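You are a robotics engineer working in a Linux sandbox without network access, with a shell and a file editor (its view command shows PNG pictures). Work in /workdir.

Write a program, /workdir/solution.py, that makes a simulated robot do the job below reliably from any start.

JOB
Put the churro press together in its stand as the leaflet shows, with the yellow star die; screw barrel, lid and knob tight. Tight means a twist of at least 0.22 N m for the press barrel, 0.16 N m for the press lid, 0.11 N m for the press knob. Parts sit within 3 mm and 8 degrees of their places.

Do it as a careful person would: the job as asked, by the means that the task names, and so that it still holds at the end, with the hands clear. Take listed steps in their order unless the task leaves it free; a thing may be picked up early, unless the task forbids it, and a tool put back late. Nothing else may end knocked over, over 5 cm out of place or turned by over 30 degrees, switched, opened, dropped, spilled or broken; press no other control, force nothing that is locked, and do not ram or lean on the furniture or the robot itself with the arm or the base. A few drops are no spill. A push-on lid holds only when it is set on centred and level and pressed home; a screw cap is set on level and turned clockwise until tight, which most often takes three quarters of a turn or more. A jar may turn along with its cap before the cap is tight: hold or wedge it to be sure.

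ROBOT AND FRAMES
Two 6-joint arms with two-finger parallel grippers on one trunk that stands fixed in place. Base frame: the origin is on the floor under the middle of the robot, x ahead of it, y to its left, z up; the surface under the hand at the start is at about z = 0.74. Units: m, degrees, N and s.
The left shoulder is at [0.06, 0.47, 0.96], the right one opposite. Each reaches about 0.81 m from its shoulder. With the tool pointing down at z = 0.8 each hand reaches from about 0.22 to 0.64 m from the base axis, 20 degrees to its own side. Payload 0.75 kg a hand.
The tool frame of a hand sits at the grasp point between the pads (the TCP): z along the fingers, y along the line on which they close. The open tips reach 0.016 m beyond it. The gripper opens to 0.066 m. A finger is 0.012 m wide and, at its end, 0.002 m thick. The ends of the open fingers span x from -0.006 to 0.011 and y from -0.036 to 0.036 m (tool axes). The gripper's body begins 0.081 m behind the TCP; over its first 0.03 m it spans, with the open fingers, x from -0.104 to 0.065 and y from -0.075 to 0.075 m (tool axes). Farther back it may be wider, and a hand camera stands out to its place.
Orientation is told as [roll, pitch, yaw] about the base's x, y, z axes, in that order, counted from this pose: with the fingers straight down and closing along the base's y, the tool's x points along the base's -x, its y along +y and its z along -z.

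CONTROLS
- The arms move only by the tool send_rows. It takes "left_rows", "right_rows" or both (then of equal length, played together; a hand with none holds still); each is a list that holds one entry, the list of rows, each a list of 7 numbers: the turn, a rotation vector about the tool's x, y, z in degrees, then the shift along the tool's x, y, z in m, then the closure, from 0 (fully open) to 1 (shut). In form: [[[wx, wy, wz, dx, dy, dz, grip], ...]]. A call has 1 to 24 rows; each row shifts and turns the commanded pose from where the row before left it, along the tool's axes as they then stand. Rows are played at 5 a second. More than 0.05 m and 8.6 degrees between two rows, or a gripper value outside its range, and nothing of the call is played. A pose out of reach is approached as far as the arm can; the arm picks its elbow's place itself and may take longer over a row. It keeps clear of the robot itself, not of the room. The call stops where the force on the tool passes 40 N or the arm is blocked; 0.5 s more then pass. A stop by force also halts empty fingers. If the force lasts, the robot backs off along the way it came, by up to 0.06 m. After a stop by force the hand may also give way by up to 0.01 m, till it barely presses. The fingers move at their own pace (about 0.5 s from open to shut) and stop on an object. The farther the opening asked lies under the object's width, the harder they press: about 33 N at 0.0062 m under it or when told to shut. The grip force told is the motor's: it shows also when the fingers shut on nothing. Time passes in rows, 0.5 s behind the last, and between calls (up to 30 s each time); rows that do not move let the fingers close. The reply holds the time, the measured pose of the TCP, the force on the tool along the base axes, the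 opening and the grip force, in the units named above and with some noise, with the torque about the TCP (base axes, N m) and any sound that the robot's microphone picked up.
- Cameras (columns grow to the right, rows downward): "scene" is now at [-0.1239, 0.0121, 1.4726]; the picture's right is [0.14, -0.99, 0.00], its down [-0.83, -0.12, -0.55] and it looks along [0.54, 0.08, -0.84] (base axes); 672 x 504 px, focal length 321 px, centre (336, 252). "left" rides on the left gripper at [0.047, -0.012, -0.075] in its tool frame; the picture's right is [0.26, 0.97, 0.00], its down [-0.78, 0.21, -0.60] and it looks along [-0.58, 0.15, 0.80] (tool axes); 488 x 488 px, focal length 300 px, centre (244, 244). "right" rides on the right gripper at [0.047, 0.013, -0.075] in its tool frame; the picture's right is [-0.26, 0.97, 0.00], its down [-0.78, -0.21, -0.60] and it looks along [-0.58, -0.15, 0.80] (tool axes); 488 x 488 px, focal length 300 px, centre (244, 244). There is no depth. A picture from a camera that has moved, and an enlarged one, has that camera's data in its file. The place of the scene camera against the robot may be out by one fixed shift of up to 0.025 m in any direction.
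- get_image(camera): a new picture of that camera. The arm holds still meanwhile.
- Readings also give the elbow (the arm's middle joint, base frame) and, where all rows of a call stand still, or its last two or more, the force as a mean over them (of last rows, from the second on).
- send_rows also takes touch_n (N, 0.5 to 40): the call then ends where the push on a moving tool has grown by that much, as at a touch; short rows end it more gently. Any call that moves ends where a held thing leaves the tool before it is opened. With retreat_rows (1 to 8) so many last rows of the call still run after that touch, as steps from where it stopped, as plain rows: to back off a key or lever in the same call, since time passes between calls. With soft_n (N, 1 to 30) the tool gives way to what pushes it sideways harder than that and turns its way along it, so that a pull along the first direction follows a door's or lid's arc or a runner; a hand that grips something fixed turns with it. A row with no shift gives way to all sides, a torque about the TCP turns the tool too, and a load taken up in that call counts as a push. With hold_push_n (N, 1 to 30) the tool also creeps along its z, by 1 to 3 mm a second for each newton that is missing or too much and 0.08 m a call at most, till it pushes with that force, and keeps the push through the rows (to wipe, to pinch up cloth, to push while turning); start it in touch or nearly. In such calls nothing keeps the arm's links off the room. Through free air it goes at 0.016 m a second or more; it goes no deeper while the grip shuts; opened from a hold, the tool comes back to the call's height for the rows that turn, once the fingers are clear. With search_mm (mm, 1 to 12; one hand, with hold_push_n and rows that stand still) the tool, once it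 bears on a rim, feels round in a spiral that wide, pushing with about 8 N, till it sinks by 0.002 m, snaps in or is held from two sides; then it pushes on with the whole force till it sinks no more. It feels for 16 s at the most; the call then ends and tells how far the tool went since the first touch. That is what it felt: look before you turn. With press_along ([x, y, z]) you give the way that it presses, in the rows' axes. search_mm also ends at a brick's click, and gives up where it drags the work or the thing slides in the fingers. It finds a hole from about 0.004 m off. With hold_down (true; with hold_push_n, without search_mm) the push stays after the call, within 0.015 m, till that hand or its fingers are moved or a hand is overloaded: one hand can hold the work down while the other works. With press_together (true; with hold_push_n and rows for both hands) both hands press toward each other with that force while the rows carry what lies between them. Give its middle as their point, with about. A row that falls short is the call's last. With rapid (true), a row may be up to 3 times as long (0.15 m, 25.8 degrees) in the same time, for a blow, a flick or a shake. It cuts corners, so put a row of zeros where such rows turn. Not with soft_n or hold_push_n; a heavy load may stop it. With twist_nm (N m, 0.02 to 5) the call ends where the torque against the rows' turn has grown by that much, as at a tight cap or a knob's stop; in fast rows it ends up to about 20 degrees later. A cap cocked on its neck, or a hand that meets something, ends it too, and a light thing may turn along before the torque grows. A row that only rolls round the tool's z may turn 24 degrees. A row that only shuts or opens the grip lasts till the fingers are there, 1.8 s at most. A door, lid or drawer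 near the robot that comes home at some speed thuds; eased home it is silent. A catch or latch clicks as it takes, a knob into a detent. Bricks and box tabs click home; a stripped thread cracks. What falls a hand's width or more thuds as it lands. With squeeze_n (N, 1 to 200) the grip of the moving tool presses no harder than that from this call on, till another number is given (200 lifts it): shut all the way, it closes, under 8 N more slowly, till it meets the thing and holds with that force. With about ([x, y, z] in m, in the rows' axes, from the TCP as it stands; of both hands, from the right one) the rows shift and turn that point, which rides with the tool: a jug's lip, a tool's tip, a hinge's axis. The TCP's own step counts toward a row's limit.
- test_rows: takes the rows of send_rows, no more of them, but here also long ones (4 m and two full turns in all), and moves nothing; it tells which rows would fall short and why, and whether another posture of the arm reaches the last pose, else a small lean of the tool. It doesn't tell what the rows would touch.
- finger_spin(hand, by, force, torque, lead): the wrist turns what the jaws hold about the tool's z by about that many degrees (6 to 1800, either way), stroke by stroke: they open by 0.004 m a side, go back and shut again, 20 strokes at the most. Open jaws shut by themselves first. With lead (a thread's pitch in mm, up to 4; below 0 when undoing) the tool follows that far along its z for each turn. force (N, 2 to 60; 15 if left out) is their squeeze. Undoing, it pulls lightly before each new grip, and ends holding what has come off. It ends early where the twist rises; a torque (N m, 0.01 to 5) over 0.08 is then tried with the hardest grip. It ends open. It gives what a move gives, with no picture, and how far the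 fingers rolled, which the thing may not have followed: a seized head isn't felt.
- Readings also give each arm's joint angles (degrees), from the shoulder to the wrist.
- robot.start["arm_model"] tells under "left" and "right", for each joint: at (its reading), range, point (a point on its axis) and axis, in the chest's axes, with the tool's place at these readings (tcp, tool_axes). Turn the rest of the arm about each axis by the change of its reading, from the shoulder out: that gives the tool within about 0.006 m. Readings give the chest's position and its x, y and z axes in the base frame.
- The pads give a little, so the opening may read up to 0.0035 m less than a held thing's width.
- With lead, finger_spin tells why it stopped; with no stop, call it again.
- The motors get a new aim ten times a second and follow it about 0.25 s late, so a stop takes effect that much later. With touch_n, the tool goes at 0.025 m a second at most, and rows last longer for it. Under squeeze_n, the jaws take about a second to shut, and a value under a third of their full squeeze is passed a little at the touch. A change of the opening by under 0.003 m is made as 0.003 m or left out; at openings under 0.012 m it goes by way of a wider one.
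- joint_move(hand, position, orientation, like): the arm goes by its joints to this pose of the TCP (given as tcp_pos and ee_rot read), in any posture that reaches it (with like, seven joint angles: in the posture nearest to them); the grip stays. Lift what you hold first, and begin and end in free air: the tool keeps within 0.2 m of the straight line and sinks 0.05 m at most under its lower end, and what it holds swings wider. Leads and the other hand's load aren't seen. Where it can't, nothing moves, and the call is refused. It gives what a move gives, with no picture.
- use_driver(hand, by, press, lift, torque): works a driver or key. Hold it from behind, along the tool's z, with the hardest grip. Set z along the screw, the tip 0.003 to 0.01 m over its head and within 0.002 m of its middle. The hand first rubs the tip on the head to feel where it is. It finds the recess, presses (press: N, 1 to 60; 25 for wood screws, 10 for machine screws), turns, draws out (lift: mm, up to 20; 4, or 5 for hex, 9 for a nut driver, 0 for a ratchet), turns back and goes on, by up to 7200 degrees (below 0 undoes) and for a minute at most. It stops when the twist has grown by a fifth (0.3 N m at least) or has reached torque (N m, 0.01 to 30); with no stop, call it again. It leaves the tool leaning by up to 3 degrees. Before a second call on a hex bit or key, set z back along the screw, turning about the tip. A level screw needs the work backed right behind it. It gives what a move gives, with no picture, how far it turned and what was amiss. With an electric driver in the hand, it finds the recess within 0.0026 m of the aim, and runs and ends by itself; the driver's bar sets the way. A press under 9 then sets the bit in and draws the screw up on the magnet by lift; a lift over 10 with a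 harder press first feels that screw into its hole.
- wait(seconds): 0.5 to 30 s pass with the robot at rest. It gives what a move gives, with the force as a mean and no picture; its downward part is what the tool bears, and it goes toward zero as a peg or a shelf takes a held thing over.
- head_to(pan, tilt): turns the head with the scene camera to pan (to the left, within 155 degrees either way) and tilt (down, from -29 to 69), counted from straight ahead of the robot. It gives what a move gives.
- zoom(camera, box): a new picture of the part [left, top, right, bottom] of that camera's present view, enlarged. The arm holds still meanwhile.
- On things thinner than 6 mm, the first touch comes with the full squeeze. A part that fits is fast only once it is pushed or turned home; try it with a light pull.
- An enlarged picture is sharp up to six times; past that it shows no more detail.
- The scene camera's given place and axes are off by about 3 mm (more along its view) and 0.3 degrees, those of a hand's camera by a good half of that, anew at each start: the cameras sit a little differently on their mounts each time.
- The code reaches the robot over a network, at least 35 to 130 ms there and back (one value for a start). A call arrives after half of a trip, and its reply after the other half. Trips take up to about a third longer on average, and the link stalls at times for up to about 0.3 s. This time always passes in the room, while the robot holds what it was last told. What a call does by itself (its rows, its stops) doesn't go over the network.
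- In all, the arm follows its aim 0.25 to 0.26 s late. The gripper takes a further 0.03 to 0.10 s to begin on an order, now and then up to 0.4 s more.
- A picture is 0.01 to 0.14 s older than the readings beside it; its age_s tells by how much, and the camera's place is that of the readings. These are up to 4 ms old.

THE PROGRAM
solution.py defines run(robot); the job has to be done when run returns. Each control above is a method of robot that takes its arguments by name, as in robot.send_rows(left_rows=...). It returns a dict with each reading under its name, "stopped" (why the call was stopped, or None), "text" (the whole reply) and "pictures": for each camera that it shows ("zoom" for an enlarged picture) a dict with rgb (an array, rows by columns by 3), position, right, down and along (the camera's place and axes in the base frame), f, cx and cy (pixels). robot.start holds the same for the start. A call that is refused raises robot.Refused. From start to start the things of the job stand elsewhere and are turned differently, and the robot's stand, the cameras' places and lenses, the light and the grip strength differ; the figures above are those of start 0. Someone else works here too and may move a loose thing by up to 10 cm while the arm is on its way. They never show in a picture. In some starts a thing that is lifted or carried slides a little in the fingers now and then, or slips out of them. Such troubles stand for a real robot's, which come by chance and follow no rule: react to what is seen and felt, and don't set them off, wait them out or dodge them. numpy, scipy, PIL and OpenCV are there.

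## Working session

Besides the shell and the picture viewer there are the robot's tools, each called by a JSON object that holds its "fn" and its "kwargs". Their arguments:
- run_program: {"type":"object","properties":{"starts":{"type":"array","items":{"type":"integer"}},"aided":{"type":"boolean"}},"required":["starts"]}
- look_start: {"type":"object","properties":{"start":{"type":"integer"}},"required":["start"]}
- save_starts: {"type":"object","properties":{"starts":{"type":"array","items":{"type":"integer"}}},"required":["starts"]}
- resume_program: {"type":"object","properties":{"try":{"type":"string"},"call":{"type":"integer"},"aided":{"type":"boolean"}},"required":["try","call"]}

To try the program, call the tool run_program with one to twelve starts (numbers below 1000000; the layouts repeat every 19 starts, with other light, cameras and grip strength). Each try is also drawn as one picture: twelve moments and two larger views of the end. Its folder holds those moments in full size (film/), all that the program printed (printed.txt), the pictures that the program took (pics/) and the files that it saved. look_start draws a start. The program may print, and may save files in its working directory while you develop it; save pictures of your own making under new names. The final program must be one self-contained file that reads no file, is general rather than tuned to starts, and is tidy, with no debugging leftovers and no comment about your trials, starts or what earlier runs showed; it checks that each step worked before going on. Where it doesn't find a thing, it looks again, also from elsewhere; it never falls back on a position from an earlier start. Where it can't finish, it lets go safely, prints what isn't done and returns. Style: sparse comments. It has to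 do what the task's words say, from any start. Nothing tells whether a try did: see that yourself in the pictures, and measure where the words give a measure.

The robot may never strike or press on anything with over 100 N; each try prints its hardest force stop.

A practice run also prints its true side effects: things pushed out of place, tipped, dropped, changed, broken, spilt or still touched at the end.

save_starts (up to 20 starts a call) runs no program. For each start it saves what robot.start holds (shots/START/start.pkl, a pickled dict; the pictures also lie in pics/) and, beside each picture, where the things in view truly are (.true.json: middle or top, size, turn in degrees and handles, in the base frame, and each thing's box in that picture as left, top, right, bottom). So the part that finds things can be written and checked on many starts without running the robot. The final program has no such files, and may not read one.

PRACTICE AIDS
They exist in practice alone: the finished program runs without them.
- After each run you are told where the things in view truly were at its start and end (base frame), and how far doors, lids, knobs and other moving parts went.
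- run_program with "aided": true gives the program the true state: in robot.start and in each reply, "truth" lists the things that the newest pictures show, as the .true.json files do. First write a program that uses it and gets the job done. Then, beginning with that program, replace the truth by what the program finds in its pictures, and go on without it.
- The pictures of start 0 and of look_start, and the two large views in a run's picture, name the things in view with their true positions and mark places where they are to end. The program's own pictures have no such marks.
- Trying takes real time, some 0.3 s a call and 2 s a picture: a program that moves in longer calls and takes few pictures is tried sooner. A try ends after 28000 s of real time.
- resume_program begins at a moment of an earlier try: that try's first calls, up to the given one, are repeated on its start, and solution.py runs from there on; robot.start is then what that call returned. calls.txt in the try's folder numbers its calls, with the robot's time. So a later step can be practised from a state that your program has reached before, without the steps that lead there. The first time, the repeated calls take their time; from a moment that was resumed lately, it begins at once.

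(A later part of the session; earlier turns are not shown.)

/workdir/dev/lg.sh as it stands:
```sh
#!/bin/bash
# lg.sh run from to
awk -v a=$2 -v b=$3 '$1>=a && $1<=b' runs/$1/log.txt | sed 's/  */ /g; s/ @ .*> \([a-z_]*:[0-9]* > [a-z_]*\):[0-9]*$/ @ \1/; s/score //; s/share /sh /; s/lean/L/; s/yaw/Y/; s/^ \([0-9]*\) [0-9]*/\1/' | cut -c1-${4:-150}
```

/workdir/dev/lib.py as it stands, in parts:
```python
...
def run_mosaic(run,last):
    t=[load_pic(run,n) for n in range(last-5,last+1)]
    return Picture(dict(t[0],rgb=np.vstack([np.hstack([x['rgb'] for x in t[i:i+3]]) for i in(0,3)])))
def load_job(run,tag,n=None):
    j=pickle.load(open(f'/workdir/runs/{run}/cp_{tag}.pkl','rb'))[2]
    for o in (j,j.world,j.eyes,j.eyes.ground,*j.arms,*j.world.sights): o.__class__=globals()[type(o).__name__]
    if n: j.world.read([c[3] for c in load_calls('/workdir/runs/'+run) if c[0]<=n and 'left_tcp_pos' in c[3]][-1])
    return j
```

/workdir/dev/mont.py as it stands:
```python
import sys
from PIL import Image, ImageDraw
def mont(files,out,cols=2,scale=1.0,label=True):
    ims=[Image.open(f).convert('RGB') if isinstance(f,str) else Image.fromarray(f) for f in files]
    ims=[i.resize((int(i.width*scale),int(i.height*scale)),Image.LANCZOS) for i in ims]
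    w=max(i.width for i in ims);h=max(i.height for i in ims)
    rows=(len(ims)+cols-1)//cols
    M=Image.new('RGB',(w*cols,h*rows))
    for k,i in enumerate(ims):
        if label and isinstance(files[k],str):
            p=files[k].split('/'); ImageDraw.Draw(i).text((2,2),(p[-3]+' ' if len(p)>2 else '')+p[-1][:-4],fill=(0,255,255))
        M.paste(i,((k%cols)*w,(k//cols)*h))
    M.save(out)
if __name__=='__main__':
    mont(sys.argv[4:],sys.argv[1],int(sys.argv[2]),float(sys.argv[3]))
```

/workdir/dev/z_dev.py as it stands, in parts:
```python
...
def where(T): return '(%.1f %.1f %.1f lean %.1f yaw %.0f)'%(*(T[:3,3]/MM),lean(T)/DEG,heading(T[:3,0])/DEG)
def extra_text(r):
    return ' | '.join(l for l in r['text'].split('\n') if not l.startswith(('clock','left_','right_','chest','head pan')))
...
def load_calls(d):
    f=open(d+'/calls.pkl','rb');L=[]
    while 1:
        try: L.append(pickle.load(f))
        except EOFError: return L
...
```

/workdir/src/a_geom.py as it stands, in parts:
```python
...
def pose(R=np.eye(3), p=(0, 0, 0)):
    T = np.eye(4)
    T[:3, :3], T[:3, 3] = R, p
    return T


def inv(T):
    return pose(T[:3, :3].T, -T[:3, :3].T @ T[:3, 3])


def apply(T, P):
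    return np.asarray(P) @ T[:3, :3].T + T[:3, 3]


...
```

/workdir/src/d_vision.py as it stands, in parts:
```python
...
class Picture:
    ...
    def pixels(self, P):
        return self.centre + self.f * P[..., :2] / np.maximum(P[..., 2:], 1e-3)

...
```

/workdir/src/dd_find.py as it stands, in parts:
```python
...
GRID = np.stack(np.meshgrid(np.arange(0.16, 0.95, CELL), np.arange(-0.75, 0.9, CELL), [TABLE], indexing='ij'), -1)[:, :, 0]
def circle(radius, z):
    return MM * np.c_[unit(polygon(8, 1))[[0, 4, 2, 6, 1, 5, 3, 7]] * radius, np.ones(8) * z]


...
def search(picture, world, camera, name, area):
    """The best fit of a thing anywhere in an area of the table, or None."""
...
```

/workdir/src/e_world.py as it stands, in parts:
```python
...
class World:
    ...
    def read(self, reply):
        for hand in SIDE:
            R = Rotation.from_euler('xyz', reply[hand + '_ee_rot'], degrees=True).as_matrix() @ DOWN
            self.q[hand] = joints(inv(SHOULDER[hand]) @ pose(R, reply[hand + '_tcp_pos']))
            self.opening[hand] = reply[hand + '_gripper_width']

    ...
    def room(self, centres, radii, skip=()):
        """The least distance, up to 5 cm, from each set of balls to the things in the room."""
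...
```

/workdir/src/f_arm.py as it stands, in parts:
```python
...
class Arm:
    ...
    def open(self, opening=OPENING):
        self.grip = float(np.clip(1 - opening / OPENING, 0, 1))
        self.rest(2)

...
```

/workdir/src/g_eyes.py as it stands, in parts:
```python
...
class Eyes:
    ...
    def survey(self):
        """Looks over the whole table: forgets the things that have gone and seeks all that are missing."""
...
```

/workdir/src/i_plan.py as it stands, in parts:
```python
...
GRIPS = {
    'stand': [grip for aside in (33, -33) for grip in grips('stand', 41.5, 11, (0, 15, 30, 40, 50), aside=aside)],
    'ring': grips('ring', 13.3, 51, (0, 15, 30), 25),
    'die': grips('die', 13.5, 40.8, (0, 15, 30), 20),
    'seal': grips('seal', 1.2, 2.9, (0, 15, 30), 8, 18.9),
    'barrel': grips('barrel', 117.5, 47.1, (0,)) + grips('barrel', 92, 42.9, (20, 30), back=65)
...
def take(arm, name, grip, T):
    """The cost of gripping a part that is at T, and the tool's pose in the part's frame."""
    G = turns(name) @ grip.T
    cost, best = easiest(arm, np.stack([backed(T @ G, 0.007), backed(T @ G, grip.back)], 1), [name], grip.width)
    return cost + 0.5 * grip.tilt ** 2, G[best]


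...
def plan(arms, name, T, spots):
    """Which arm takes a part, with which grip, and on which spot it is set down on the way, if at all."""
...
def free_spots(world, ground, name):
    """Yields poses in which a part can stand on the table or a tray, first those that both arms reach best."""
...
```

View /tmp/a.jpg

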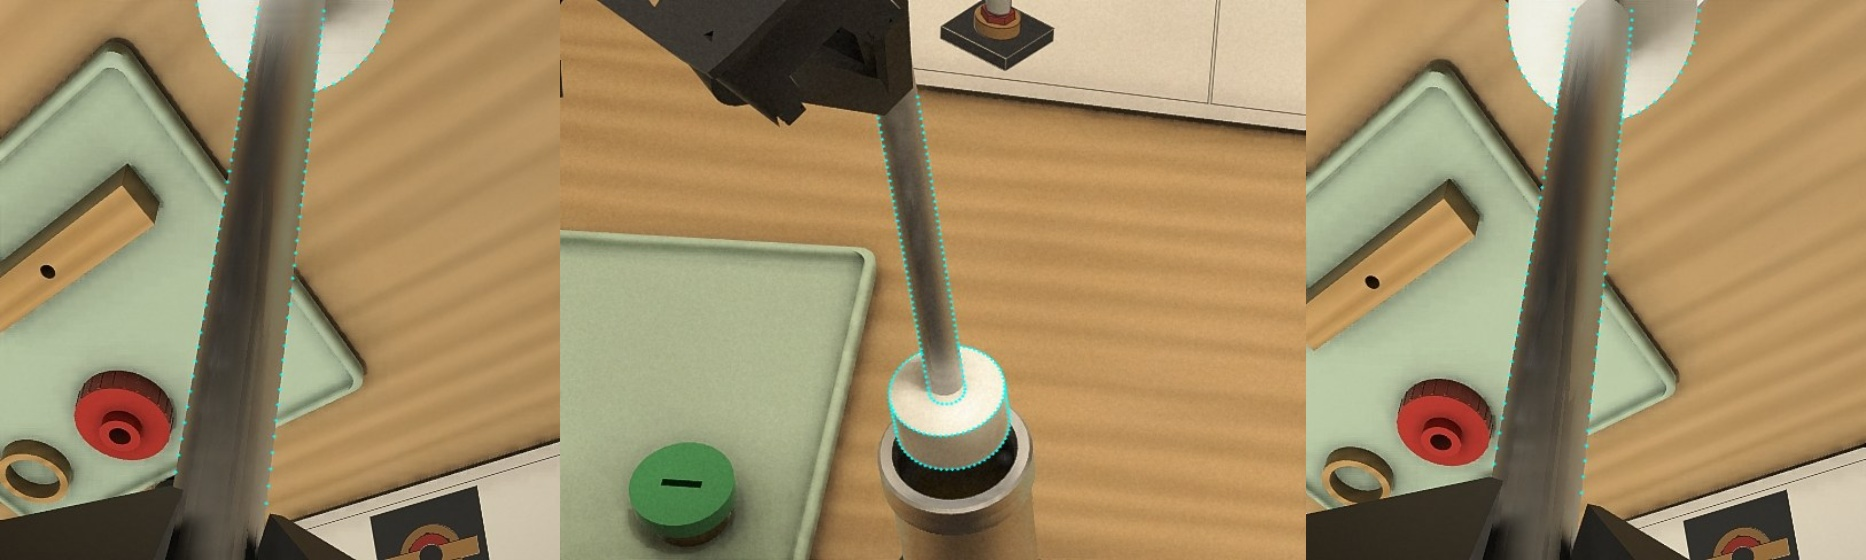

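```bash
cd /workdir && grep -E "PLAN|SET DOWN|FIND|PICK" runs/028_start58/log.txt | awk '$1>1040 && $1<1150' | cut -c1-170; echo; grep -E "PLAN|FIND" runs/028_start64/log.txt | awk '$1>1000 && $1<1031' | cut -c1-170; echo; grep -E "PLAN|SET DOWN|FIND|TROUBLE" runs/028_start66/log.txt | awk '$1>1056 && $1<1215' | cut -c1-200; ls runs/028_start64/fit/*survey* | tail -1;  ls runs/028_start58/fit/*survey* | tail -1
```

```text
1055  1326 PLAN knob right tilt 30 cost 6.3 (direct inf, first 0.4 last 0.4) (387.5 34.0 740.0 lean 0.0 yaw 0)
1058  1333 PICK knob (328.9 -339.1 739.7 lean 1.4 yaw 0) TRUE@1058 [0.33, -0.34, 0.753] y135 t0
1081  1368 SET DOWN knob (389.6 35.8 740.0 lean 0.0 yaw -135) TRUE@1081 [0.393, 0.068, 0.755] y-45 t97
1088  1373 FIND knob scene None TRUE@1088 [0.393, 0.068, 0.755] y-45 t97
1093  1382 FIND knob left 0.79 (380.0 59.3 747.8 lean 85.3 yaw 131) TRUE@1093 [0.393, 0.068, 0.755] y-45 t97
1094  1388 PLAN knob left tilt 40 cost 7.4 (direct inf, first 1.4 last 0.4) (394.5 30.5 740.0 lean 0.0 yaw 0)
1098  1396 PICK knob (380.7 60.6 753.1 lean 85.6 yaw 131) TRUE@1098 [0.393, 0.068, 0.755] y-45 t97
1122  1434 SET DOWN knob (397.3 28.9 740.0 lean 0.0 yaw -30) TRUE@1121 [0.362, -0.003, 0.754] y152 t180
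1129  1439 FIND knob scene 0.90 (359.1 -1.7 768.3 lean 179.3 yaw 140) TRUE@1121 [0.362, -0.003, 0.754] y152 t180
1129  1439 PLAN knob left tilt 40 cost inf (direct inf, first inf last 0.4) False
1143  1454 PLAN knob left tilt 40 cost inf (direct inf, first inf last 0.4) False

1022  1276 PLAN lid left tilt 40 cost inf (direct inf, first 0.4 last 0.7) False
1030  1282 PLAN lid left tilt 40 cost inf (direct inf, first 0.4 last 0.7) False

1068  1328 PLAN knob right tilt 0 cost 5.6 (direct inf, first 0.4 last 0.4) (268.5 -1.0 740.0 lean 0.0 yaw 0)
1102  1382 SET DOWN knob (268.3 -0.6 740.0 lean 0.0 yaw 30) TRUE@1102 [0.271, 0.003, 0.753] y71 t0
1102  1382 TROUBLE the right arm finds no clear way @ mount:1788 > fetch:1594 > locate:1493 > park:1489 > park:1029 > travel:1024 > route:1019
1115  1398 PLAN knob left tilt 0 cost 0.8 (direct 0.8, first 0.4 last 0.4) False
1116  1401 TROUBLE the left arm finds no clear way @ mount:1788 > fetch:1589 > pick:1553 > hover:1512 > travel:1024 > route:1019
1124  1406 PLAN knob left tilt 0 cost 1.8 (direct 1.8, first 0.4 last 0.4) False
1125  1410 TROUBLE the left arm finds no clear way @ mount:1788 > fetch:1589 > pick:1553 > hover:1512 > travel:1024 > route:1019
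1133  1414 PLAN knob right tilt 0 cost 5.7 (direct 8.8, first 0.4 last 0.4) (268.5 -39.5 740.0 lean 0.0 yaw 0)
1170  1479 SET DOWN knob (268.4 -39.3 740.0 lean 0.0 yaw -45) TRUE@1170 [0.272, -0.035, 0.753] y-4 t0
1177  1484 PLAN knob right tilt 0 cost 5.5 (direct 9.1, first 0.3 last 0.4) (268.5 -1.0 740.0 lean 0.0 yaw 0)
1209  1539 SET DOWN knob (268.5 -0.8 740.0 lean 0.0 yaw 30) TRUE@1209 [0.272, 0.003, 0.753] y71 t0
1209  1539 TROUBLE the right arm finds no clear way @ mount:1788 > fetch:1594 > locate:1493 > park:1489 > park:1029 > travel:1024 > route:1019
runs/028_start64/fit/1062_survey.jpg
runs/028_start58/fit/1175_survey.jpg
```

```bash
cd /workdir && dev/lg.sh 028_start58 1058 1081 140;  dev/lg.sh 028_start58 1098 1122 140 | grep -v "line up"; python3 dev/mont.py /tmp/a.jpg 4 0.7 $(ls runs/028_start58/fit/*knob* | awk -F/ '{n=substr($4,1,4)+0} n>=1058 && n<=1122 && n!=1088')
```

```text
1058 1333 see knob right 0.92 sh 1.00 chi 1.8 [-0.26 -0.09 0.41 0.17 -0.02 0.01] (328.8 -339.2 739.8 L 1.3 Y 0)
1058 1333 PICK knob (328.9 -339.1 739.7 L 1.4 Y 0) TRUE@1058 [0.33, -0.34, 0.753] y135 t0
1060 1336 line up [ 0.39 -4.78 0.83 -0.07 -0.07 -0.05]
1061 1339 line up [ 0.40 0.05 0.94 0.33 -0.22 0.24]
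1062 1340 lower [-2.12 -2.85 -6.47 0.29 -0.27 0.32] pushed 0.0 [4.1, 3.1, 6.1]
1063 1340 lower [-1.31 -1.11 -3.28 0.32 -0.24 0.24] pushed 0.0 [4.4, 3.9, 6.2]
1064 1341 lower [-0.51 0.30 0.30 0.28 -0.28 0.22] pushed 0.0 [4.6, 3.3, 6.0]
1065 1342 lower [-0.72 -0.68 -1.40 0.29 -0.27 0.13] pushed 0.1 [4.1, 3.4, 6.2]
1066 1343 lower [-0.21 0.83 -0.01 0.30 -0.26 0.15] pushed 0.0 [3.5, 3.8, 5.8]
1067 1344 CLOSED knob 28.2 33.2 [-0.61 1.22 0.19 0.30 -0.26 0.25]
1069 1346 see knob right 0.99 sh 0.62 chi 0.4 [-0.11 -0.32 -0.29 0.21 0.03 0.00] (328.3 -340.4 776.3 L 1.0 Y -0)
1069 1346 in hand knob 28.2 (9.8 -0.1 -28.4 L 30.5 Y -49) TRUE@1069 [0.33, -0.341, 0.791] y135 t0
1071 1354 travel right [ 52. 47. 73. 27. 40. 120.] miss [ 0.25 0.8 -0.84 -0.37 -0.14 0.56]
1072 1354 see knob scene 0.99 sh 0.23 chi 4.9 [ 0.98 -0.20 0.31 -0.36 -2.23 0.05] (388.8 36.7 771.7 L 2.4 Y -135)
1073 1354 see knob right 0.98 sh 0.58 chi 0.2 [-0.06 -0.00 -0.24 0.10 -0.02 0.00] (388.1 36.8 771.4 L 0.9 Y -135)
1074 1356 line up [ 0.88 -0.39 5.13 0.64 -0.10 -0.06]
1075 1359 line up [ 2.05 1.62 7.97 1.06 -0.70 -0.01]
1076 1362 line up [-1.63 0.46 4.94 0.14 -0.01 0.13]
1077 1362 lower [-2.26 -0.41 -11.40 -0.06 0.16 0.04] pushed 1.5 [-5.3, -7.5, 5.7]
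1078 1363 lower [-2.07 -1.82 -11.79 -0.16 0.32 0.14] pushed 3.0 [-1.7, -4.0, 5.0]
1081 1368 SET DOWN knob (389.6 35.8 740.0 L 0.0 Y -135) TRUE@1081 [0.393, 0.068, 0.755] y-45 t97
1098 1396 see knob left 0.91 sh 1.00 chi 9.1 [ 0.10 1.37 5.44 -0.79 0.97 -0.38] (380.1 60.6 753.3 L 86.6 Y 130)
1098 1396 PICK knob (380.7 60.6 753.1 L 85.6 Y 131) TRUE@1098 [0.393, 0.068, 0.755] y-45 t97
1103 1405 lower [-2.80 -2.22 -3.68 -0.59 0.08 -0.11] pushed 0.0 [6.2, -4.0, 3.2]
1104 1406 lower [-1.42 -0.98 -2.08 -0.48 0.18 -0.06] pushed 0.3 [5.8, -2.9, 3.3]
1105 1407 lower [ 0.17 0.14 -0.88 -0.48 0.18 -0.06] pushed 0.1 [5.4, -3.0, 4.3]
1106 1407 lower [-0.55 -0.44 -1.70 -0.47 0.06 -0.09] pushed 0.0 [2.5, -0.5, 3.7]
1107 1408 lower [-0.17 0.28 -0.70 -0.42 0.10 -0.17] pushed 0.0 [4.8, -1.3, 4.4]
1108 1409 lower [-0.18 0.28 -0.58 -0.49 0.18 -0.17] pushed 0.4 [4.5, -1.8, 4.4]
1109 1411 CLOSED knob 27.5 32.6 [ 0.34 0.37 -0.11 -0.47 0.06 -0.10]
1111 1413 see knob left 0.87 sh 0.59 chi 0.4 [-0.35 -0.34 -0.03 -0.14 0.13 0.40] (380.3 60.4 789.5 L 85.8 Y 131)
1111 1413 in hand knob 27.5 (12.5 -0.1 -26.9 L 40.4 Y -90) TRUE@1111 [0.393, 0.068, 0.791] y-44 t97
1113 1422 travel left [-39. 49. 74. -46. 59. -74.] miss [ 0.09 1.23 -0.57 0.16 -0.08 0.32]
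1114 1422 see knob scene 0.95 sh 0.55 chi 211.0 [ 2.13 2.50 0.08 9.31 -8.59 -0.13] (397.3 34.2 765.9 L 12.8 Y -31)
1115 1422 see knob left 0.96 sh 0.57 chi 0.6 [ 0.12 0.04 0.24 -0.20 0.36 0.05] (397.4 34.3 766.1 L 12.5 Y -30)
1118 1428 lower [-2.07 1.13 -14.41 0.17 0.14 -0.38] pushed 1.5 [-12.1, 9.3, 15.0]
1119 1429 lower [-2.84 1.57 -14.30 0.19 0.19 -0.66] pushed 2.9 [-2.7, 4.5, 14.1]
1122 1434 SET DOWN knob (397.3 28.9 740.0 L 0.0 Y -30) TRUE@1121 [0.362, -0.003, 0.754] y152 t180
```

View /tmp/a.jpg

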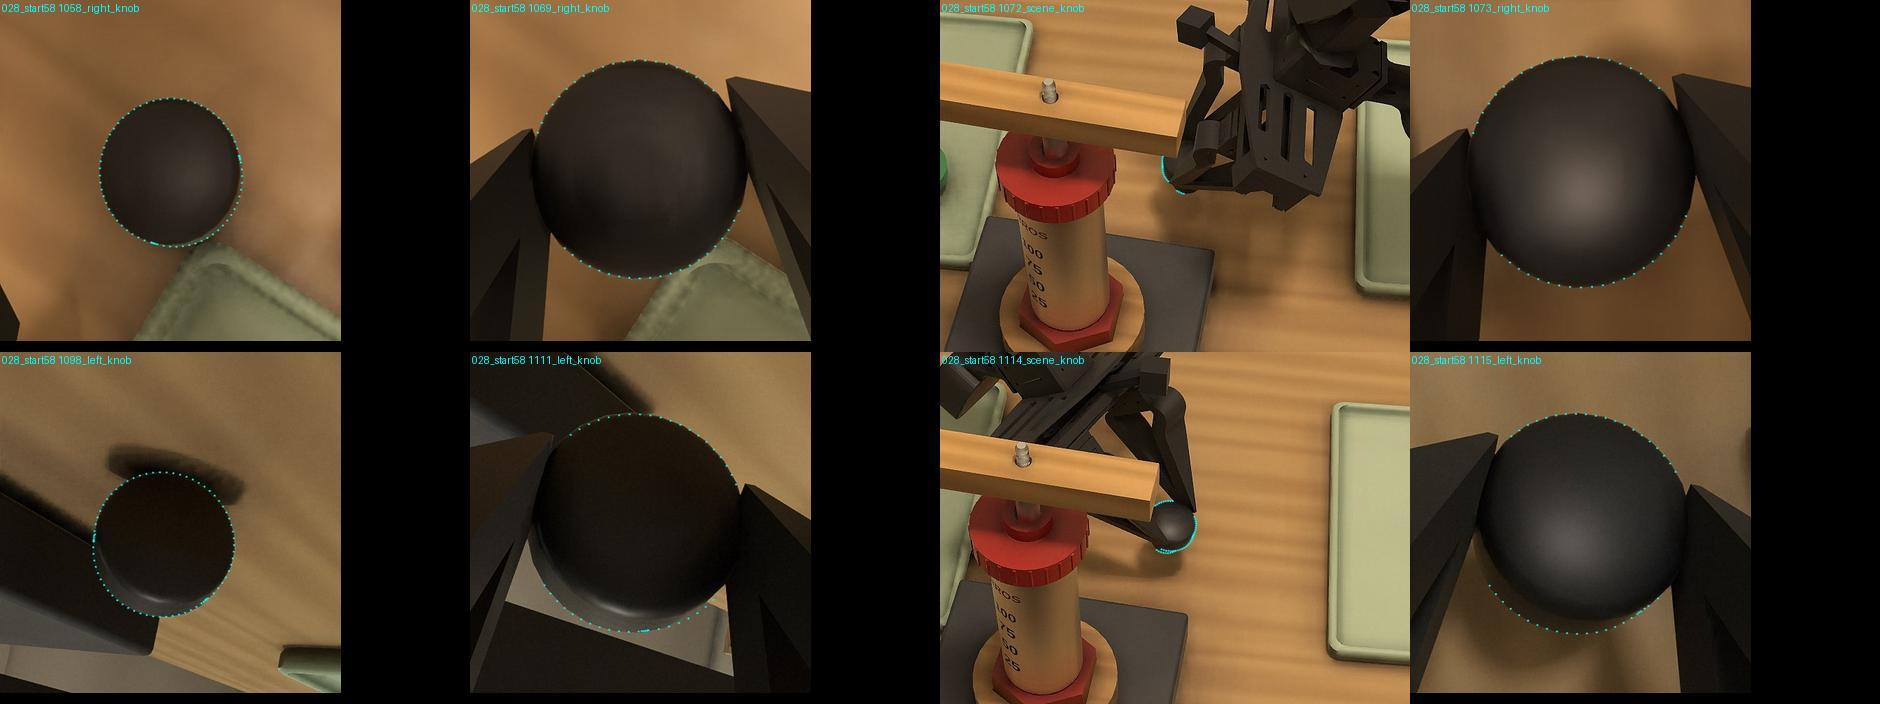

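```bash
cd /workdir && cat > dev/u16.py <<'EOF'
exec(open('/workdir/dev/lib.py').read())
run_,tag,name,n=sys.argv[1:5]
note_fit=lambda *a:0;note_survey=lambda *a:0
j=load_job(run_,tag,int(n))
w=j.world;p=run_mosaic(run_,int(n));j.eyes.mosaic=lambda c:p;j.eyes.survey();g=j.eyes.ground
sp=list(free_spots(w,g,name))
img=p.rgb.copy()
for P in GRID[::2,::2][g.room[::2,::2]>0]: cv2.circle(img,tuple(p.pixels(apply(inv(w.pose('scene')),P)).astype(int).tolist()),1,(0,0,255),-1)
for s in sp: cv2.circle(img,tuple(p.pixels(apply(inv(w.pose('scene')),s[:3,3])).astype(int).tolist()),6,(255,0,0),-1)
cv2.imwrite('/tmp/a.jpg',cv2.resize(img[...,::-1],None,fx=.7,fy=.7,interpolation=cv2.INTER_AREA))
for s in sp[:10]: print(where(s),[['%.1f'%take(a,name,gr,s)[0] for gr in GRIPS[name]] for a in j.arms])
plan(j.arms,name,w.pose(name),sp)
EOF
export OPENBLAS_NUM_THREADS=1; python3 dev/u16.py 028_start64 mount_piston lid 1022 2>&1| tr -d "'" | cut -c1-200
```

```text
(352.5 -32.5 740.0 lean 0.0 yaw 0) [[inf, 5.1, 3.1, inf, 3.1, inf, inf], [1.1, 0.7, 0.5, 0.5, 0.5, 0.7, 1.0]]
(419.0 -1.0 740.0 lean 0.0 yaw 0) [[1.0, 0.7, 0.6, inf, 0.8, 0.7, 0.9], [1.0, 0.7, 0.6, inf, 0.8, 0.7, 0.9]]
(387.5 -25.5 740.0 lean 0.0 yaw 0) [[3.0, 1.5, 0.6, inf, 0.9, 1.6, 2.7], [1.0, 0.7, 0.5, 0.9, 0.6, 0.7, 0.9]]
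(436.5 -32.5 740.0 lean 0.0 yaw 0) [[1.0, 0.7, 1.5, inf, 2.0, 0.8, 0.9], [1.1, 0.7, 0.5, 1.9, 0.7, 0.7, 0.9]]
(349.0 -116.5 746.0 lean 0.0 yaw 0) [[1.4, 1.7, inf, inf, inf, 2.0, 2.9], [0.9, 0.7, 0.5, 0.4, 0.4, 0.6, 0.7]]
(384.0 -116.5 746.0 lean 0.0 yaw 0) [[1.2, 4.5, inf, inf, inf, 4.6, 1.7], [0.9, 0.7, 0.5, 0.4, 0.5, 0.6, 0.8]]
(482.0 -67.5 740.0 lean 0.0 yaw 0) [[1.5, 1.8, inf, inf, inf, inf, 1.9], [1.1, 0.7, inf, inf, 0.8, 0.7, 1.0]]
(352.5 -151.5 746.0 lean 0.0 yaw 0) [[1.4, inf, inf, inf, inf, inf, 1.6], [0.9, 0.7, 0.5, 0.4, 0.4, 0.6, 0.7]]
(387.5 -151.5 746.0 lean 0.0 yaw 0) [[inf, inf, inf, inf, inf, inf, inf], [0.9, 0.7, 0.5, 0.4, 0.5, 0.6, 0.8]]
(349.0 -186.5 746.0 lean 0.0 yaw 0) [[inf, inf, inf, inf, inf, inf, inf], [0.9, 0.8, 0.5, 0.4, 0.4, 0.6, 0.7]]
   0     0 PLAN lid left tilt 40 cost inf (direct inf, first 0.4 last 0.7) False
Traceback (most recent call last):
  File "/workdir/dev/u16.py", line 12, in <module>
    plan(j.arms,name,w.pose(name),sp)
    ~~~~^^^^^^^^^^^^^^^^^^^^^^^^^^^^^
  File "/workdir/src/i_plan.py", line 121, in plan
    raise Trouble(fno arm can bring the {name})
Trouble: no arm can bring the lid
```

View /tmp/a.jpg

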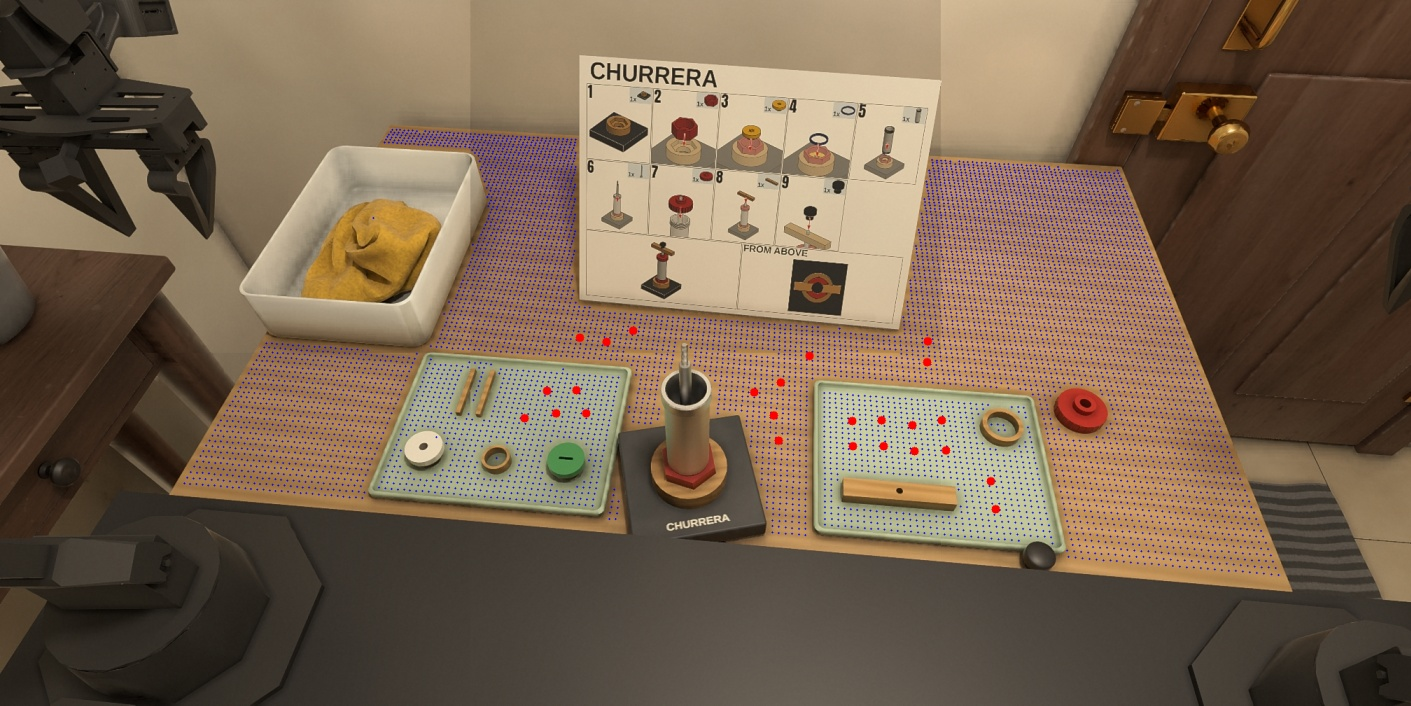

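```bash
cd /workdir && dev/lg.sh 028_start72 303 432 150 | grep -v -E "see (tray|second|green|white|die|piston|knob|bar |lid)|hidden|die holder" | awk '!/lower/ || $1>334' | head -70
```

```text
303 see stand scene 0.89 sh 0.59 chi 0.1 [-0.04 0.01 0.16 0.04 -0.01 0.04] (282.6 -51.0 740.2 L 0.0 Y 102)
303 see barrel scene 0.83 sh 1.00 chi 0.4 [-0.64 -0.05 0.06 -0.12 0.29 -0.01] (271.4 -165.4 740.1 L 0.3 Y -135)
303 PLAN barrel right tilt 0 cost 0.2 (direct 0.2, first 0.0 last 0.2) False
305 travel right [ 56. 8. 108. -0. 63. -7.] miss [-0.31 0.03 0.17 0.09 -0.01 -0.34]
306 see barrel right 0.91 sh 1.00 chi 1.8 [ 0.11 0.15 0.30 0.22 -0.22 0.00] (271.9 -165.3 740.3 L 0.1 Y -135)
306 PICK barrel (271.8 -165.4 740.1 L 0.1 Y -135) TRUE@306 [0.272, -0.165, 0.805] y-45 t0
308 line up [-0.60 0.99 0.36 0.14 -0.25 -0.06]
309 line up [-0.11 0.30 0.66 0.14 -0.25 0.04]
317 CLOSED barrel 44.8 25.9 [-0.23 -0.40 -0.06 0.25 -0.05 0.07]
319 see barrel scene 0.74 sh 0.43 chi 4.4 [ 0.67 1.23 0.45 0.12 -1.04 0.01] (270.9 -166.5 775.8 L 0.7 Y -135)
319 in hand barrel 44.8 (1.3 0.0 -133.4 L 1.0 Y 165) TRUE@319 [0.271, -0.166, 0.84] y-45 t0
321 travel right [ 63. 24. 76. -2. 78. -146.] miss [-0.04 0.05 0.44 -0.18 -0.12 0.27]
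322 see stand scene 0.95 sh 0.52 chi 0.1 [-0.11 0.06 0.12 0.08 0.01 0.02] (282.7 -50.9 740.1 L 0.1 Y 102)
323 see stand right 0.89 sh 0.37 chi 1.1 [-0.22 -0.27 -0.16 -0.02 0.20 -0.05] (282.6 -51.3 739.9 L 0.2 Y 102)
324 see ring scene 0.87 sh 0.39 chi 16.1 [-0.48 0.98 -0.09 -0.08 -0.16 -0.24] (282.5 -50.6 779.7 L 0.1 Y -78)
325 see ring right 0.82 sh 0.36 chi 8.8 [-0.47 0.71 0.26 -0.01 -0.26 -0.30] (282.5 -50.8 780.1 L 0.2 Y -78)
326 variants 0.49 -> 0.49 sh 0.92
326 see barrel right 0.49 sh 0.91 chi 30.6 [ 1.04 0.89 -2.63 0.08 -0.14 0.00] (284.1 -52.9 820.3 L 0.3 Y 12)
327 see barrel scene 0.86 sh 0.41 chi 31.8 [-1.73 1.55 -2.86 0.11 0.09 -0.02] (281.4 -52.2 820.1 L 0.3 Y 12)
327 in hand barrel 44.8 (1.7 -1.5 -135.3 L 1.0 Y 165) TRUE@327 [0.283, -0.052, 0.879] y103 t1
329 line up [ 0.35 0.18 1.89 -0.08 0.03 0.18]
330 line up [ 1.97 4.18 3.11 0.61 -0.39 -0.31]
331 line up [ 0.46 -0.89 1.78 0.02 -0.15 0.18]
332 line up [ 0.57 0.84 3.55 0.21 -0.27 0.18]
333 line up [-0.62 -0.80 1.08 0.02 -0.15 0.18]
334 line up [ 1.05 0.96 3.94 0.34 -0.31 0.19]
335 line up [-0.14 -1.20 0.88 0.02 -0.15 0.18]
336 line up [-0.12 0.04 2.35 0.20 -0.27 0.18]
337 lower [ 0.25 -0.27 -1.24 0.16 -0.18 0.18] pushed 1.1 [3.9, 4.9, 5.0]
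338 lower [ 0.35 -0.07 -0.24 0.16 -0.18 0.18] pushed 1.1 [3.6, 6.5, 3.9]
339 lower [-0.06 -0.28 -9.93 0.11 -0.10 0.19] pushed 1.0 [4.6, 9.3, 10.9]
340 lower [-0.25 -0.80 -9.92 -0.03 -0.06 0.18] pushed 2.5 [7.9, 14.3, 14.1]
341 lower [-0.74 -1.66 -9.79 -0.35 0.10 0.18] pushed 3.8 [6.4, 13.5, 14.9]
342 lower [-0.93 -2.48 -9.78 -0.49 0.14 0.17] pushed 5.3 [7.7, 13.2, 16.3]
342 SUNK barrel left 6.8 (1.8 -1.4 70.3 L 0.5 Y -90)
344 travel right [ 63. 24. 76. -2. 79. -146.] miss [ 0.13 0.19 0.05 -0.25 -0.15 0.35]
345 see stand scene 0.95 sh 0.53 chi 0.2 [-0.06 0.07 0.06 0.10 0.01 0.03] (282.8 -51.0 740.1 L 0.1 Y 102)
346 see stand right 0.92 sh 0.37 chi 1.3 [ 0.14 0.16 -0.36 -0.02 0.17 0.01] (283.0 -50.9 739.7 L 0.2 Y 102)
347 see ring scene 0.88 sh 0.39 chi 12.5 [-0.34 0.86 -0.21 -0.06 -0.08 -0.20] (282.6 -50.6 779.8 L 0.1 Y -78)
348 see ring right 0.80 sh 0.32 chi 9.9 [-0.10 0.96 0.02 -0.08 -0.17 -0.16] (282.8 -50.4 780.0 L 0.2 Y -78)
349 variants 0.49 -> 0.49 sh 0.91
349 see barrel right 0.49 sh 0.91 chi 32.0 [ 0.90 -1.40 -0.68 -0.43 0.35 -0.01] (284.2 -52.7 823.3 L 0.6 Y 12)
350 see barrel scene 0.86 sh 0.41 chi 46.9 [-1.46 -1.40 -1.26 -0.50 0.57 0.00] (281.9 -52.7 822.7 L 0.8 Y 12)
350 in hand barrel 44.8 (2.0 -1.4 -135.4 L 1.1 Y 165) TRUE@350 [0.283, -0.052, 0.882] y102 t1
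352 line up [-1.09 -1.42 -0.98 -0.46 0.40 0.17]
353 line up [ 2.61 3.03 1.74 0.29 -0.10 0.19]
354 line up [-0.39 -1.24 -1.82 -0.04 0.06 0.18]
355 line up [-0.68 -1.34 -2.02 -0.04 0.06 0.18]
356 STOP right stopped in row 4 (right hand): the held thing left the tool; the commanded pose is now the measured one right joints allow a turn about
357 regained [0. 1.02 0.35 0. 0. 0. ]
357 TROUBLE the right arm was stopped @ line_up:1066 > play
364 travel right [ -5. -22. 108. -0. 94. -5.] miss [ 0.01 0.35 -0.23 -0.02 0.07 -0.29]
370 see stand scene 0.93 sh 0.59 chi 0.1 [-0.02 0.03 0.14 0.03 -0.01 0.02] (282.8 -50.9 740.2 L 0.0 Y 102)
371 variants 0.09 -> 0.11 sh 0.98
371 see barrel scene 0.09 sh 0.86 chi 37.8 [-10.58 5.16 -7.61 0.13 0.09 -0.00] (272.3 -45.8 788.4 L 0.2 Y 102)
371 FIND barrel scene 0.81 (284.6 596.3 770.7 L 91.1 Y 57) TRUE@371 [0.22, 0.046, 0.778] y33 t104
371 PLAN barrel left tilt 45 cost 6.0 (direct inf, first 0.8 last 0.2) (412.0 -71.0 740.0 L 0.0 Y 0)
374 travel left [ 79. 27. 118. -32. 83. -56.] miss [-2.55 -1.91 0.24 -2.17 0.52 3.5 ]
375 variants 0.20 -> 0.22 sh 1.00
375 see barrel left 0.20 sh 1.00 chi 326.2 [-11.98 -3.91 1.35 0.79 1.21 -0.50] (272.7 592.4 772.0 L 89.6 Y 56)
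375 TROUBLE the barrel is not where it was @ pick:1553 > hover
379 travel left [ 4. -21. 108. 0. 94. 4.] miss [-0.45 1.22 -0.47 0.05 -0.05 -0.85]
385 see stand scene 0.93 sh 0.59 chi 0.1 [-0.02 0.03 0.14 0.03 -0.01 0.01] (282.9 -50.9 740.1 L 0.0 Y 102)
386 variants 0.09 -> 0.11 sh 0.98
386 see barrel scene 0.09 sh 0.86 chi 38.0 [-10.35 5.15 -6.86 0.31 -0.17 -0.00] (272.5 -45.8 789.1 L 0.4 Y 102)
386 FIND barrel scene 0.81 (285.2 597.2 771.8 L 91.0 Y 57) TRUE@386 [0.22, 0.046, 0.778] y37 t104
386 PLAN barrel left tilt 30 cost 6.1 (direct inf, first 0.8 last 0.2) (412.0 -71.0 740.0 L 0.0 Y 0)
388 STOP left stopped in row 18 (left hand): the force on the tool passed its limit at 60 N (the readings are from after the stop); the commanded pose
389 regained [-0.25 0.61 0.38 0.22 -0.41 -0.33]
389 TROUBLE the left arm was stopped @ follow:982 > play
```

```bash
cd /workdir && python3 - <<'EOF'
import cv2,numpy as np
d='runs/028_start72/fit/'
ims=[cv2.imread(d+f) for f in ('0324_scene_ring.jpg','0326_right_barrel.jpg','0327_scene_barrel.jpg')]
ims=[cv2.resize(i,(int(i.shape[1]*440/i.shape[0]),440)) for i in ims]
t=np.hstack(ims);s=cv2.imread(d+'0371_survey.jpg');s=cv2.resize(s,(t.shape[1],t.shape[1]//2),interpolation=cv2.INTER_AREA)
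cv2.imwrite('/tmp/a.jpg',np.vstack([t,s]))
EOF
python3 - <<'EOF'
exec(open('/workdir/dev/lib.py').read())
for c in load_calls('/workdir/runs/028_start72'):
    if 351<=c[0]<=358: print(c[0],c[3]['right_tcp_pos'],c[3]['right_gripper_width'],c[3]['right_wrist_force'],extra_text(c[3])[:300])
EOF
grep -E "SITS" runs/028_start72/log.txt
```

```text
351 [0.2798, -0.0453, 0.9607] 0.0448 [10.0, 20.6, 1.4] right joints allow a turn about the tool's z of: [320.0, -20.0]
352 [0.2793, -0.0455, 0.9523] 0.0448 [1.0, 5.4, 5.3] right joints allow a turn about the tool's z of: [320.0, -20.0]
353 [0.2768, -0.0482, 0.9495] 0.0448 [3.0, 6.4, 5.4] right joints allow a turn about the tool's z of: [320.0, -20.0]
354 [0.2794, -0.0447, 0.9531] 0.0448 [1.6, 3.3, 5.7] right joints allow a turn about the tool's z of: [320.0, -20.0]
355 [0.2797, -0.0446, 0.9533] 0.0448 [2.0, 3.6, 4.7] right joints allow a turn about the tool's z of: [320.0, -20.0]
356 [0.2789, -0.0557, 0.962] 0.0 [-4.2, -5.4, -3.2] right joints allow a turn about the tool's z of: [320.0, -20.0] | stopped in row 4 (right hand): the held thing left the tool; the commanded pose is now the measured one
357 [0.2789, -0.0557, 0.962] 0.0 [-4.1, -5.4, -3.5] 
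358 [0.2789, -0.0557, 0.962] 0.0 [-3.1, -4.9, -3.7] left joints allow a turn about the tool's z of: [170.0, -180.0]
 162   264 SITS ring (-0.5 -0.0 39.8 lean 0.1 yaw 180) TRUE@162 [0.282, -0.051, 0.792] y-17 t0
 212   317 SITS die (-0.3 -0.2 33.7 lean 0.1 yaw -120) TRUE@212 [0.282, -0.051, 0.783] y-108 t0
 256   369 SITS seal (0.3 0.2 51.9 lean 0.1 yaw -45) TRUE@256 [0.282, -0.05, 0.794] y-50 t0
```

View /tmp/a.jpg

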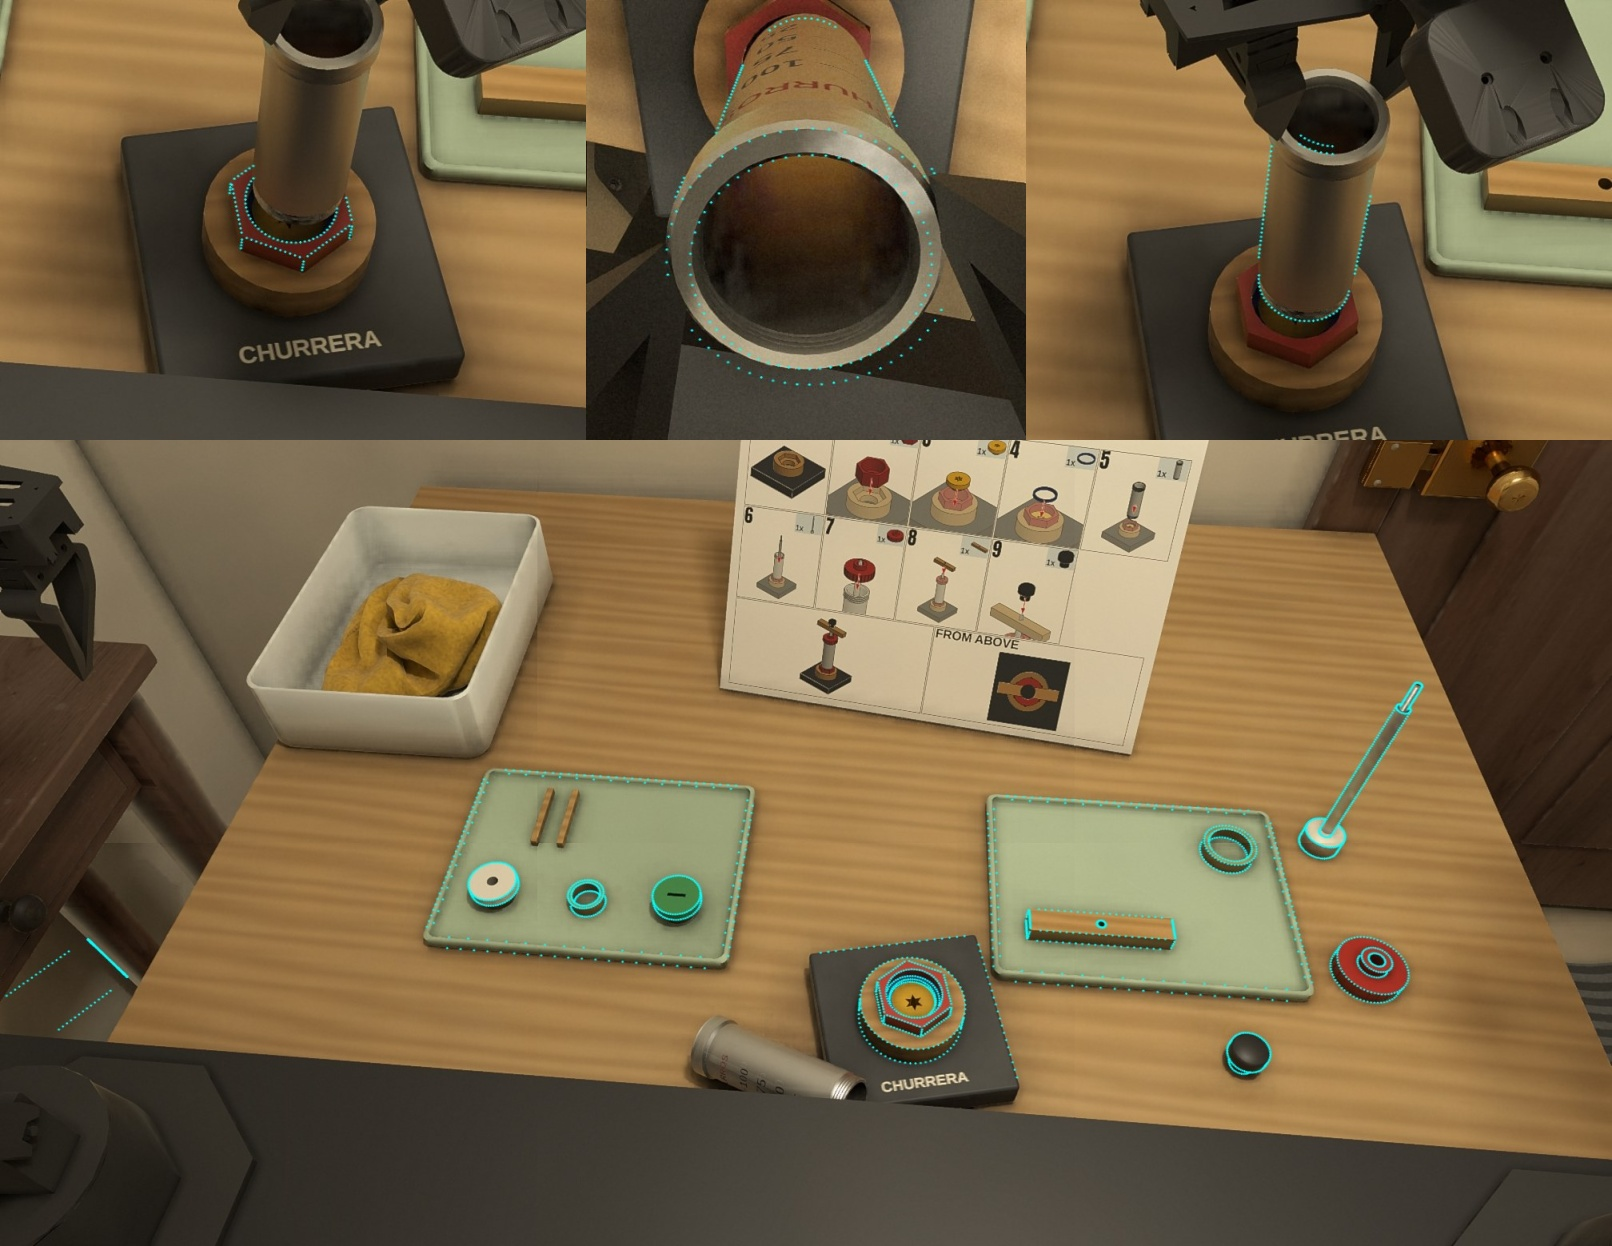

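```bash
cd /workdir && python3 - <<'EOF'
import re,glob,numpy as np
for f in sorted(glob.glob('runs/02[0-8]_start*/log.txt')):
    last=None;out=[]
    for l in open(f):
        if 'CLOSED' in l: last=None
        m=re.search(r'in hand (\w+) (\S+) \((\S+) (\S+) (\S+) lean (\S+)',l)
        if m:
            v=np.array(m.groups()[2:],float)
            if last is not None and (np.abs(v-last)[:3].max()>2 or abs(v-last)[3]>3): out.append('%s@%s %s'%(m[1],l.split()[0],(v-last).round(1).tolist()))
            last=v
        if 'left the tool' in l: out.append('OUT@'+l.split()[0])
    if out: print(f[5:-8],*out[:6])
EOF
dev/lg.sh 028_start59 70 86 170 | grep -v "see "; dev/lg.sh 028_start73 712 720 330 | grep -E "PLAN|STOP|see bar|travel"; grep -E "PLAN bar" runs/028_start73/log.txt
```

```text
022_start10 piston@433 [-2.9, 1.3, 0.6, -2.1]
022_start12 ring@125 [-1.1, -0.2, -5.0, 2.8] piston@507 [0.4, 2.5, 0.4, -0.5] lid@712 [3.3, -0.1, -4.8, 2.3] lid@730 [0.7, 0.3, 3.6, 2.4]
022_start3 die@200 [-1.3, -0.1, -0.5, 5.8] barrel@354 [-3.3, -0.5, 0.5, 0.4] barrel@402 [2.8, 0.5, 1.4, 1.5] barrel@451 [10.0, 1.7, 2.4, 4.8] barrel@498 [9.7, 2.2, 3.7, 4.6] barrel@550 [10.3, 1.5, 2.2, 4.6]
022_start5 OUT@218 piston@393 [-2.2, 0.6, -1.2, 0.5] piston@424 [-2.3, 0.0, 0.9, 0.8] piston@449 [-2.1, 0.6, 1.2, 1.0] bar@644 [0.6, 0.6, -2.5, 0.0]
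026_start57 OUT@428
028_start60 bar@700 [-1.2, 0.2, -3.0, 4.5]
028_start66 piston@451 [7.8, -13.0, -11.0, -2.0] piston@482 [3.0, -0.7, -1.3, 0.6]
028_start72 ring@137 [-1.0, -0.1, -3.1, 2.9] OUT@356
028_start73 OUT@719
028_start76 piston@747 [2.7, -0.4, -2.4, -1.6] piston@764 [2.5, 0.1, -1.1, -1.1] piston@781 [2.2, -0.2, -3.3, -1.2]
72 line up [ 2.98 3.08 5.22 0.55 -0.45 0.14]
73 line up [ 0.38 -1.14 0.73 0.55 -0.45 -0.23]
74 line up [-0.34 0.57 2.39 0.11 0.10 0.33]
75 lower [-1.79 1.90 -7.35 -0.15 0.21 0.28] pushed 1.5 [-6.4, -7.4, 4.0]
76 lower [-0.77 0.59 -3.46 -0.15 0.21 0.27] pushed 0.0 [-7.0, -8.1, 4.1]
77 lower [-1.03 -1.17 -2.38 -0.39 0.53 0.37] pushed 1.6 [2.6, 1.2, 4.6]
78 lower [-0.74 -1.78 -0.69 -0.43 0.62 0.39] pushed 1.4 [6.7, 4.2, 5.5]
79 lower [-0.34 -0.56 -1.28 -0.39 0.53 0.36] pushed 0.0 [6.2, 5.2, 5.4]
80 lower [-0.02 -0.15 -0.08 -0.36 0.44 0.33] pushed 0.0 [6.1, 5.0, 5.0]
81 CLOSED stand 8.3 30.7 [-1.47 -0.30 -0.09 -0.59 0.76 0.24]
83 STOP right stopped in row 4 (right hand): the force on the tool passed its limit at 40 N (the readings are from after the stop); the commanded pose is now the measured
84 regained [0. 1.28 0.35 0. 0. 0. ]
84 TROUBLE the right arm was stopped @ shift:1044 > play
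718 see bar right 0.97 sh 0.47 chi 2.7 [ 0.25 -0.41 0.66 1.05 -0.26 -0.67] (402.5 -165.3 782.2 L 0.8 Y 49)
719 STOP right stopped in row 8 (right hand): the held thing left the tool; the commanded pose is now the measured one right joints allow a turn about the tool's z of: [10.0, -330.0] | stopped in row 8 (right hand): the held thing left the tool; the commanded pose is now the measured one
 272   381 PLAN barrel right tilt 45 cost 6.3 (direct inf, first 1.1 last 0.2) (405.0 107.5 740.0 lean 0.0 yaw 0)
 310   446 PLAN barrel left tilt 0 cost 0.2 (direct 0.2, first 0.0 last 0.2) False
 702   937 PLAN bar right tilt 15 cost 2.3 (direct 2.3, first 0.4 last 0.1) False
 733   978 PLAN bar right tilt 15 cost 1.7 (direct 1.7, first 0.4 last 0.1) False
```

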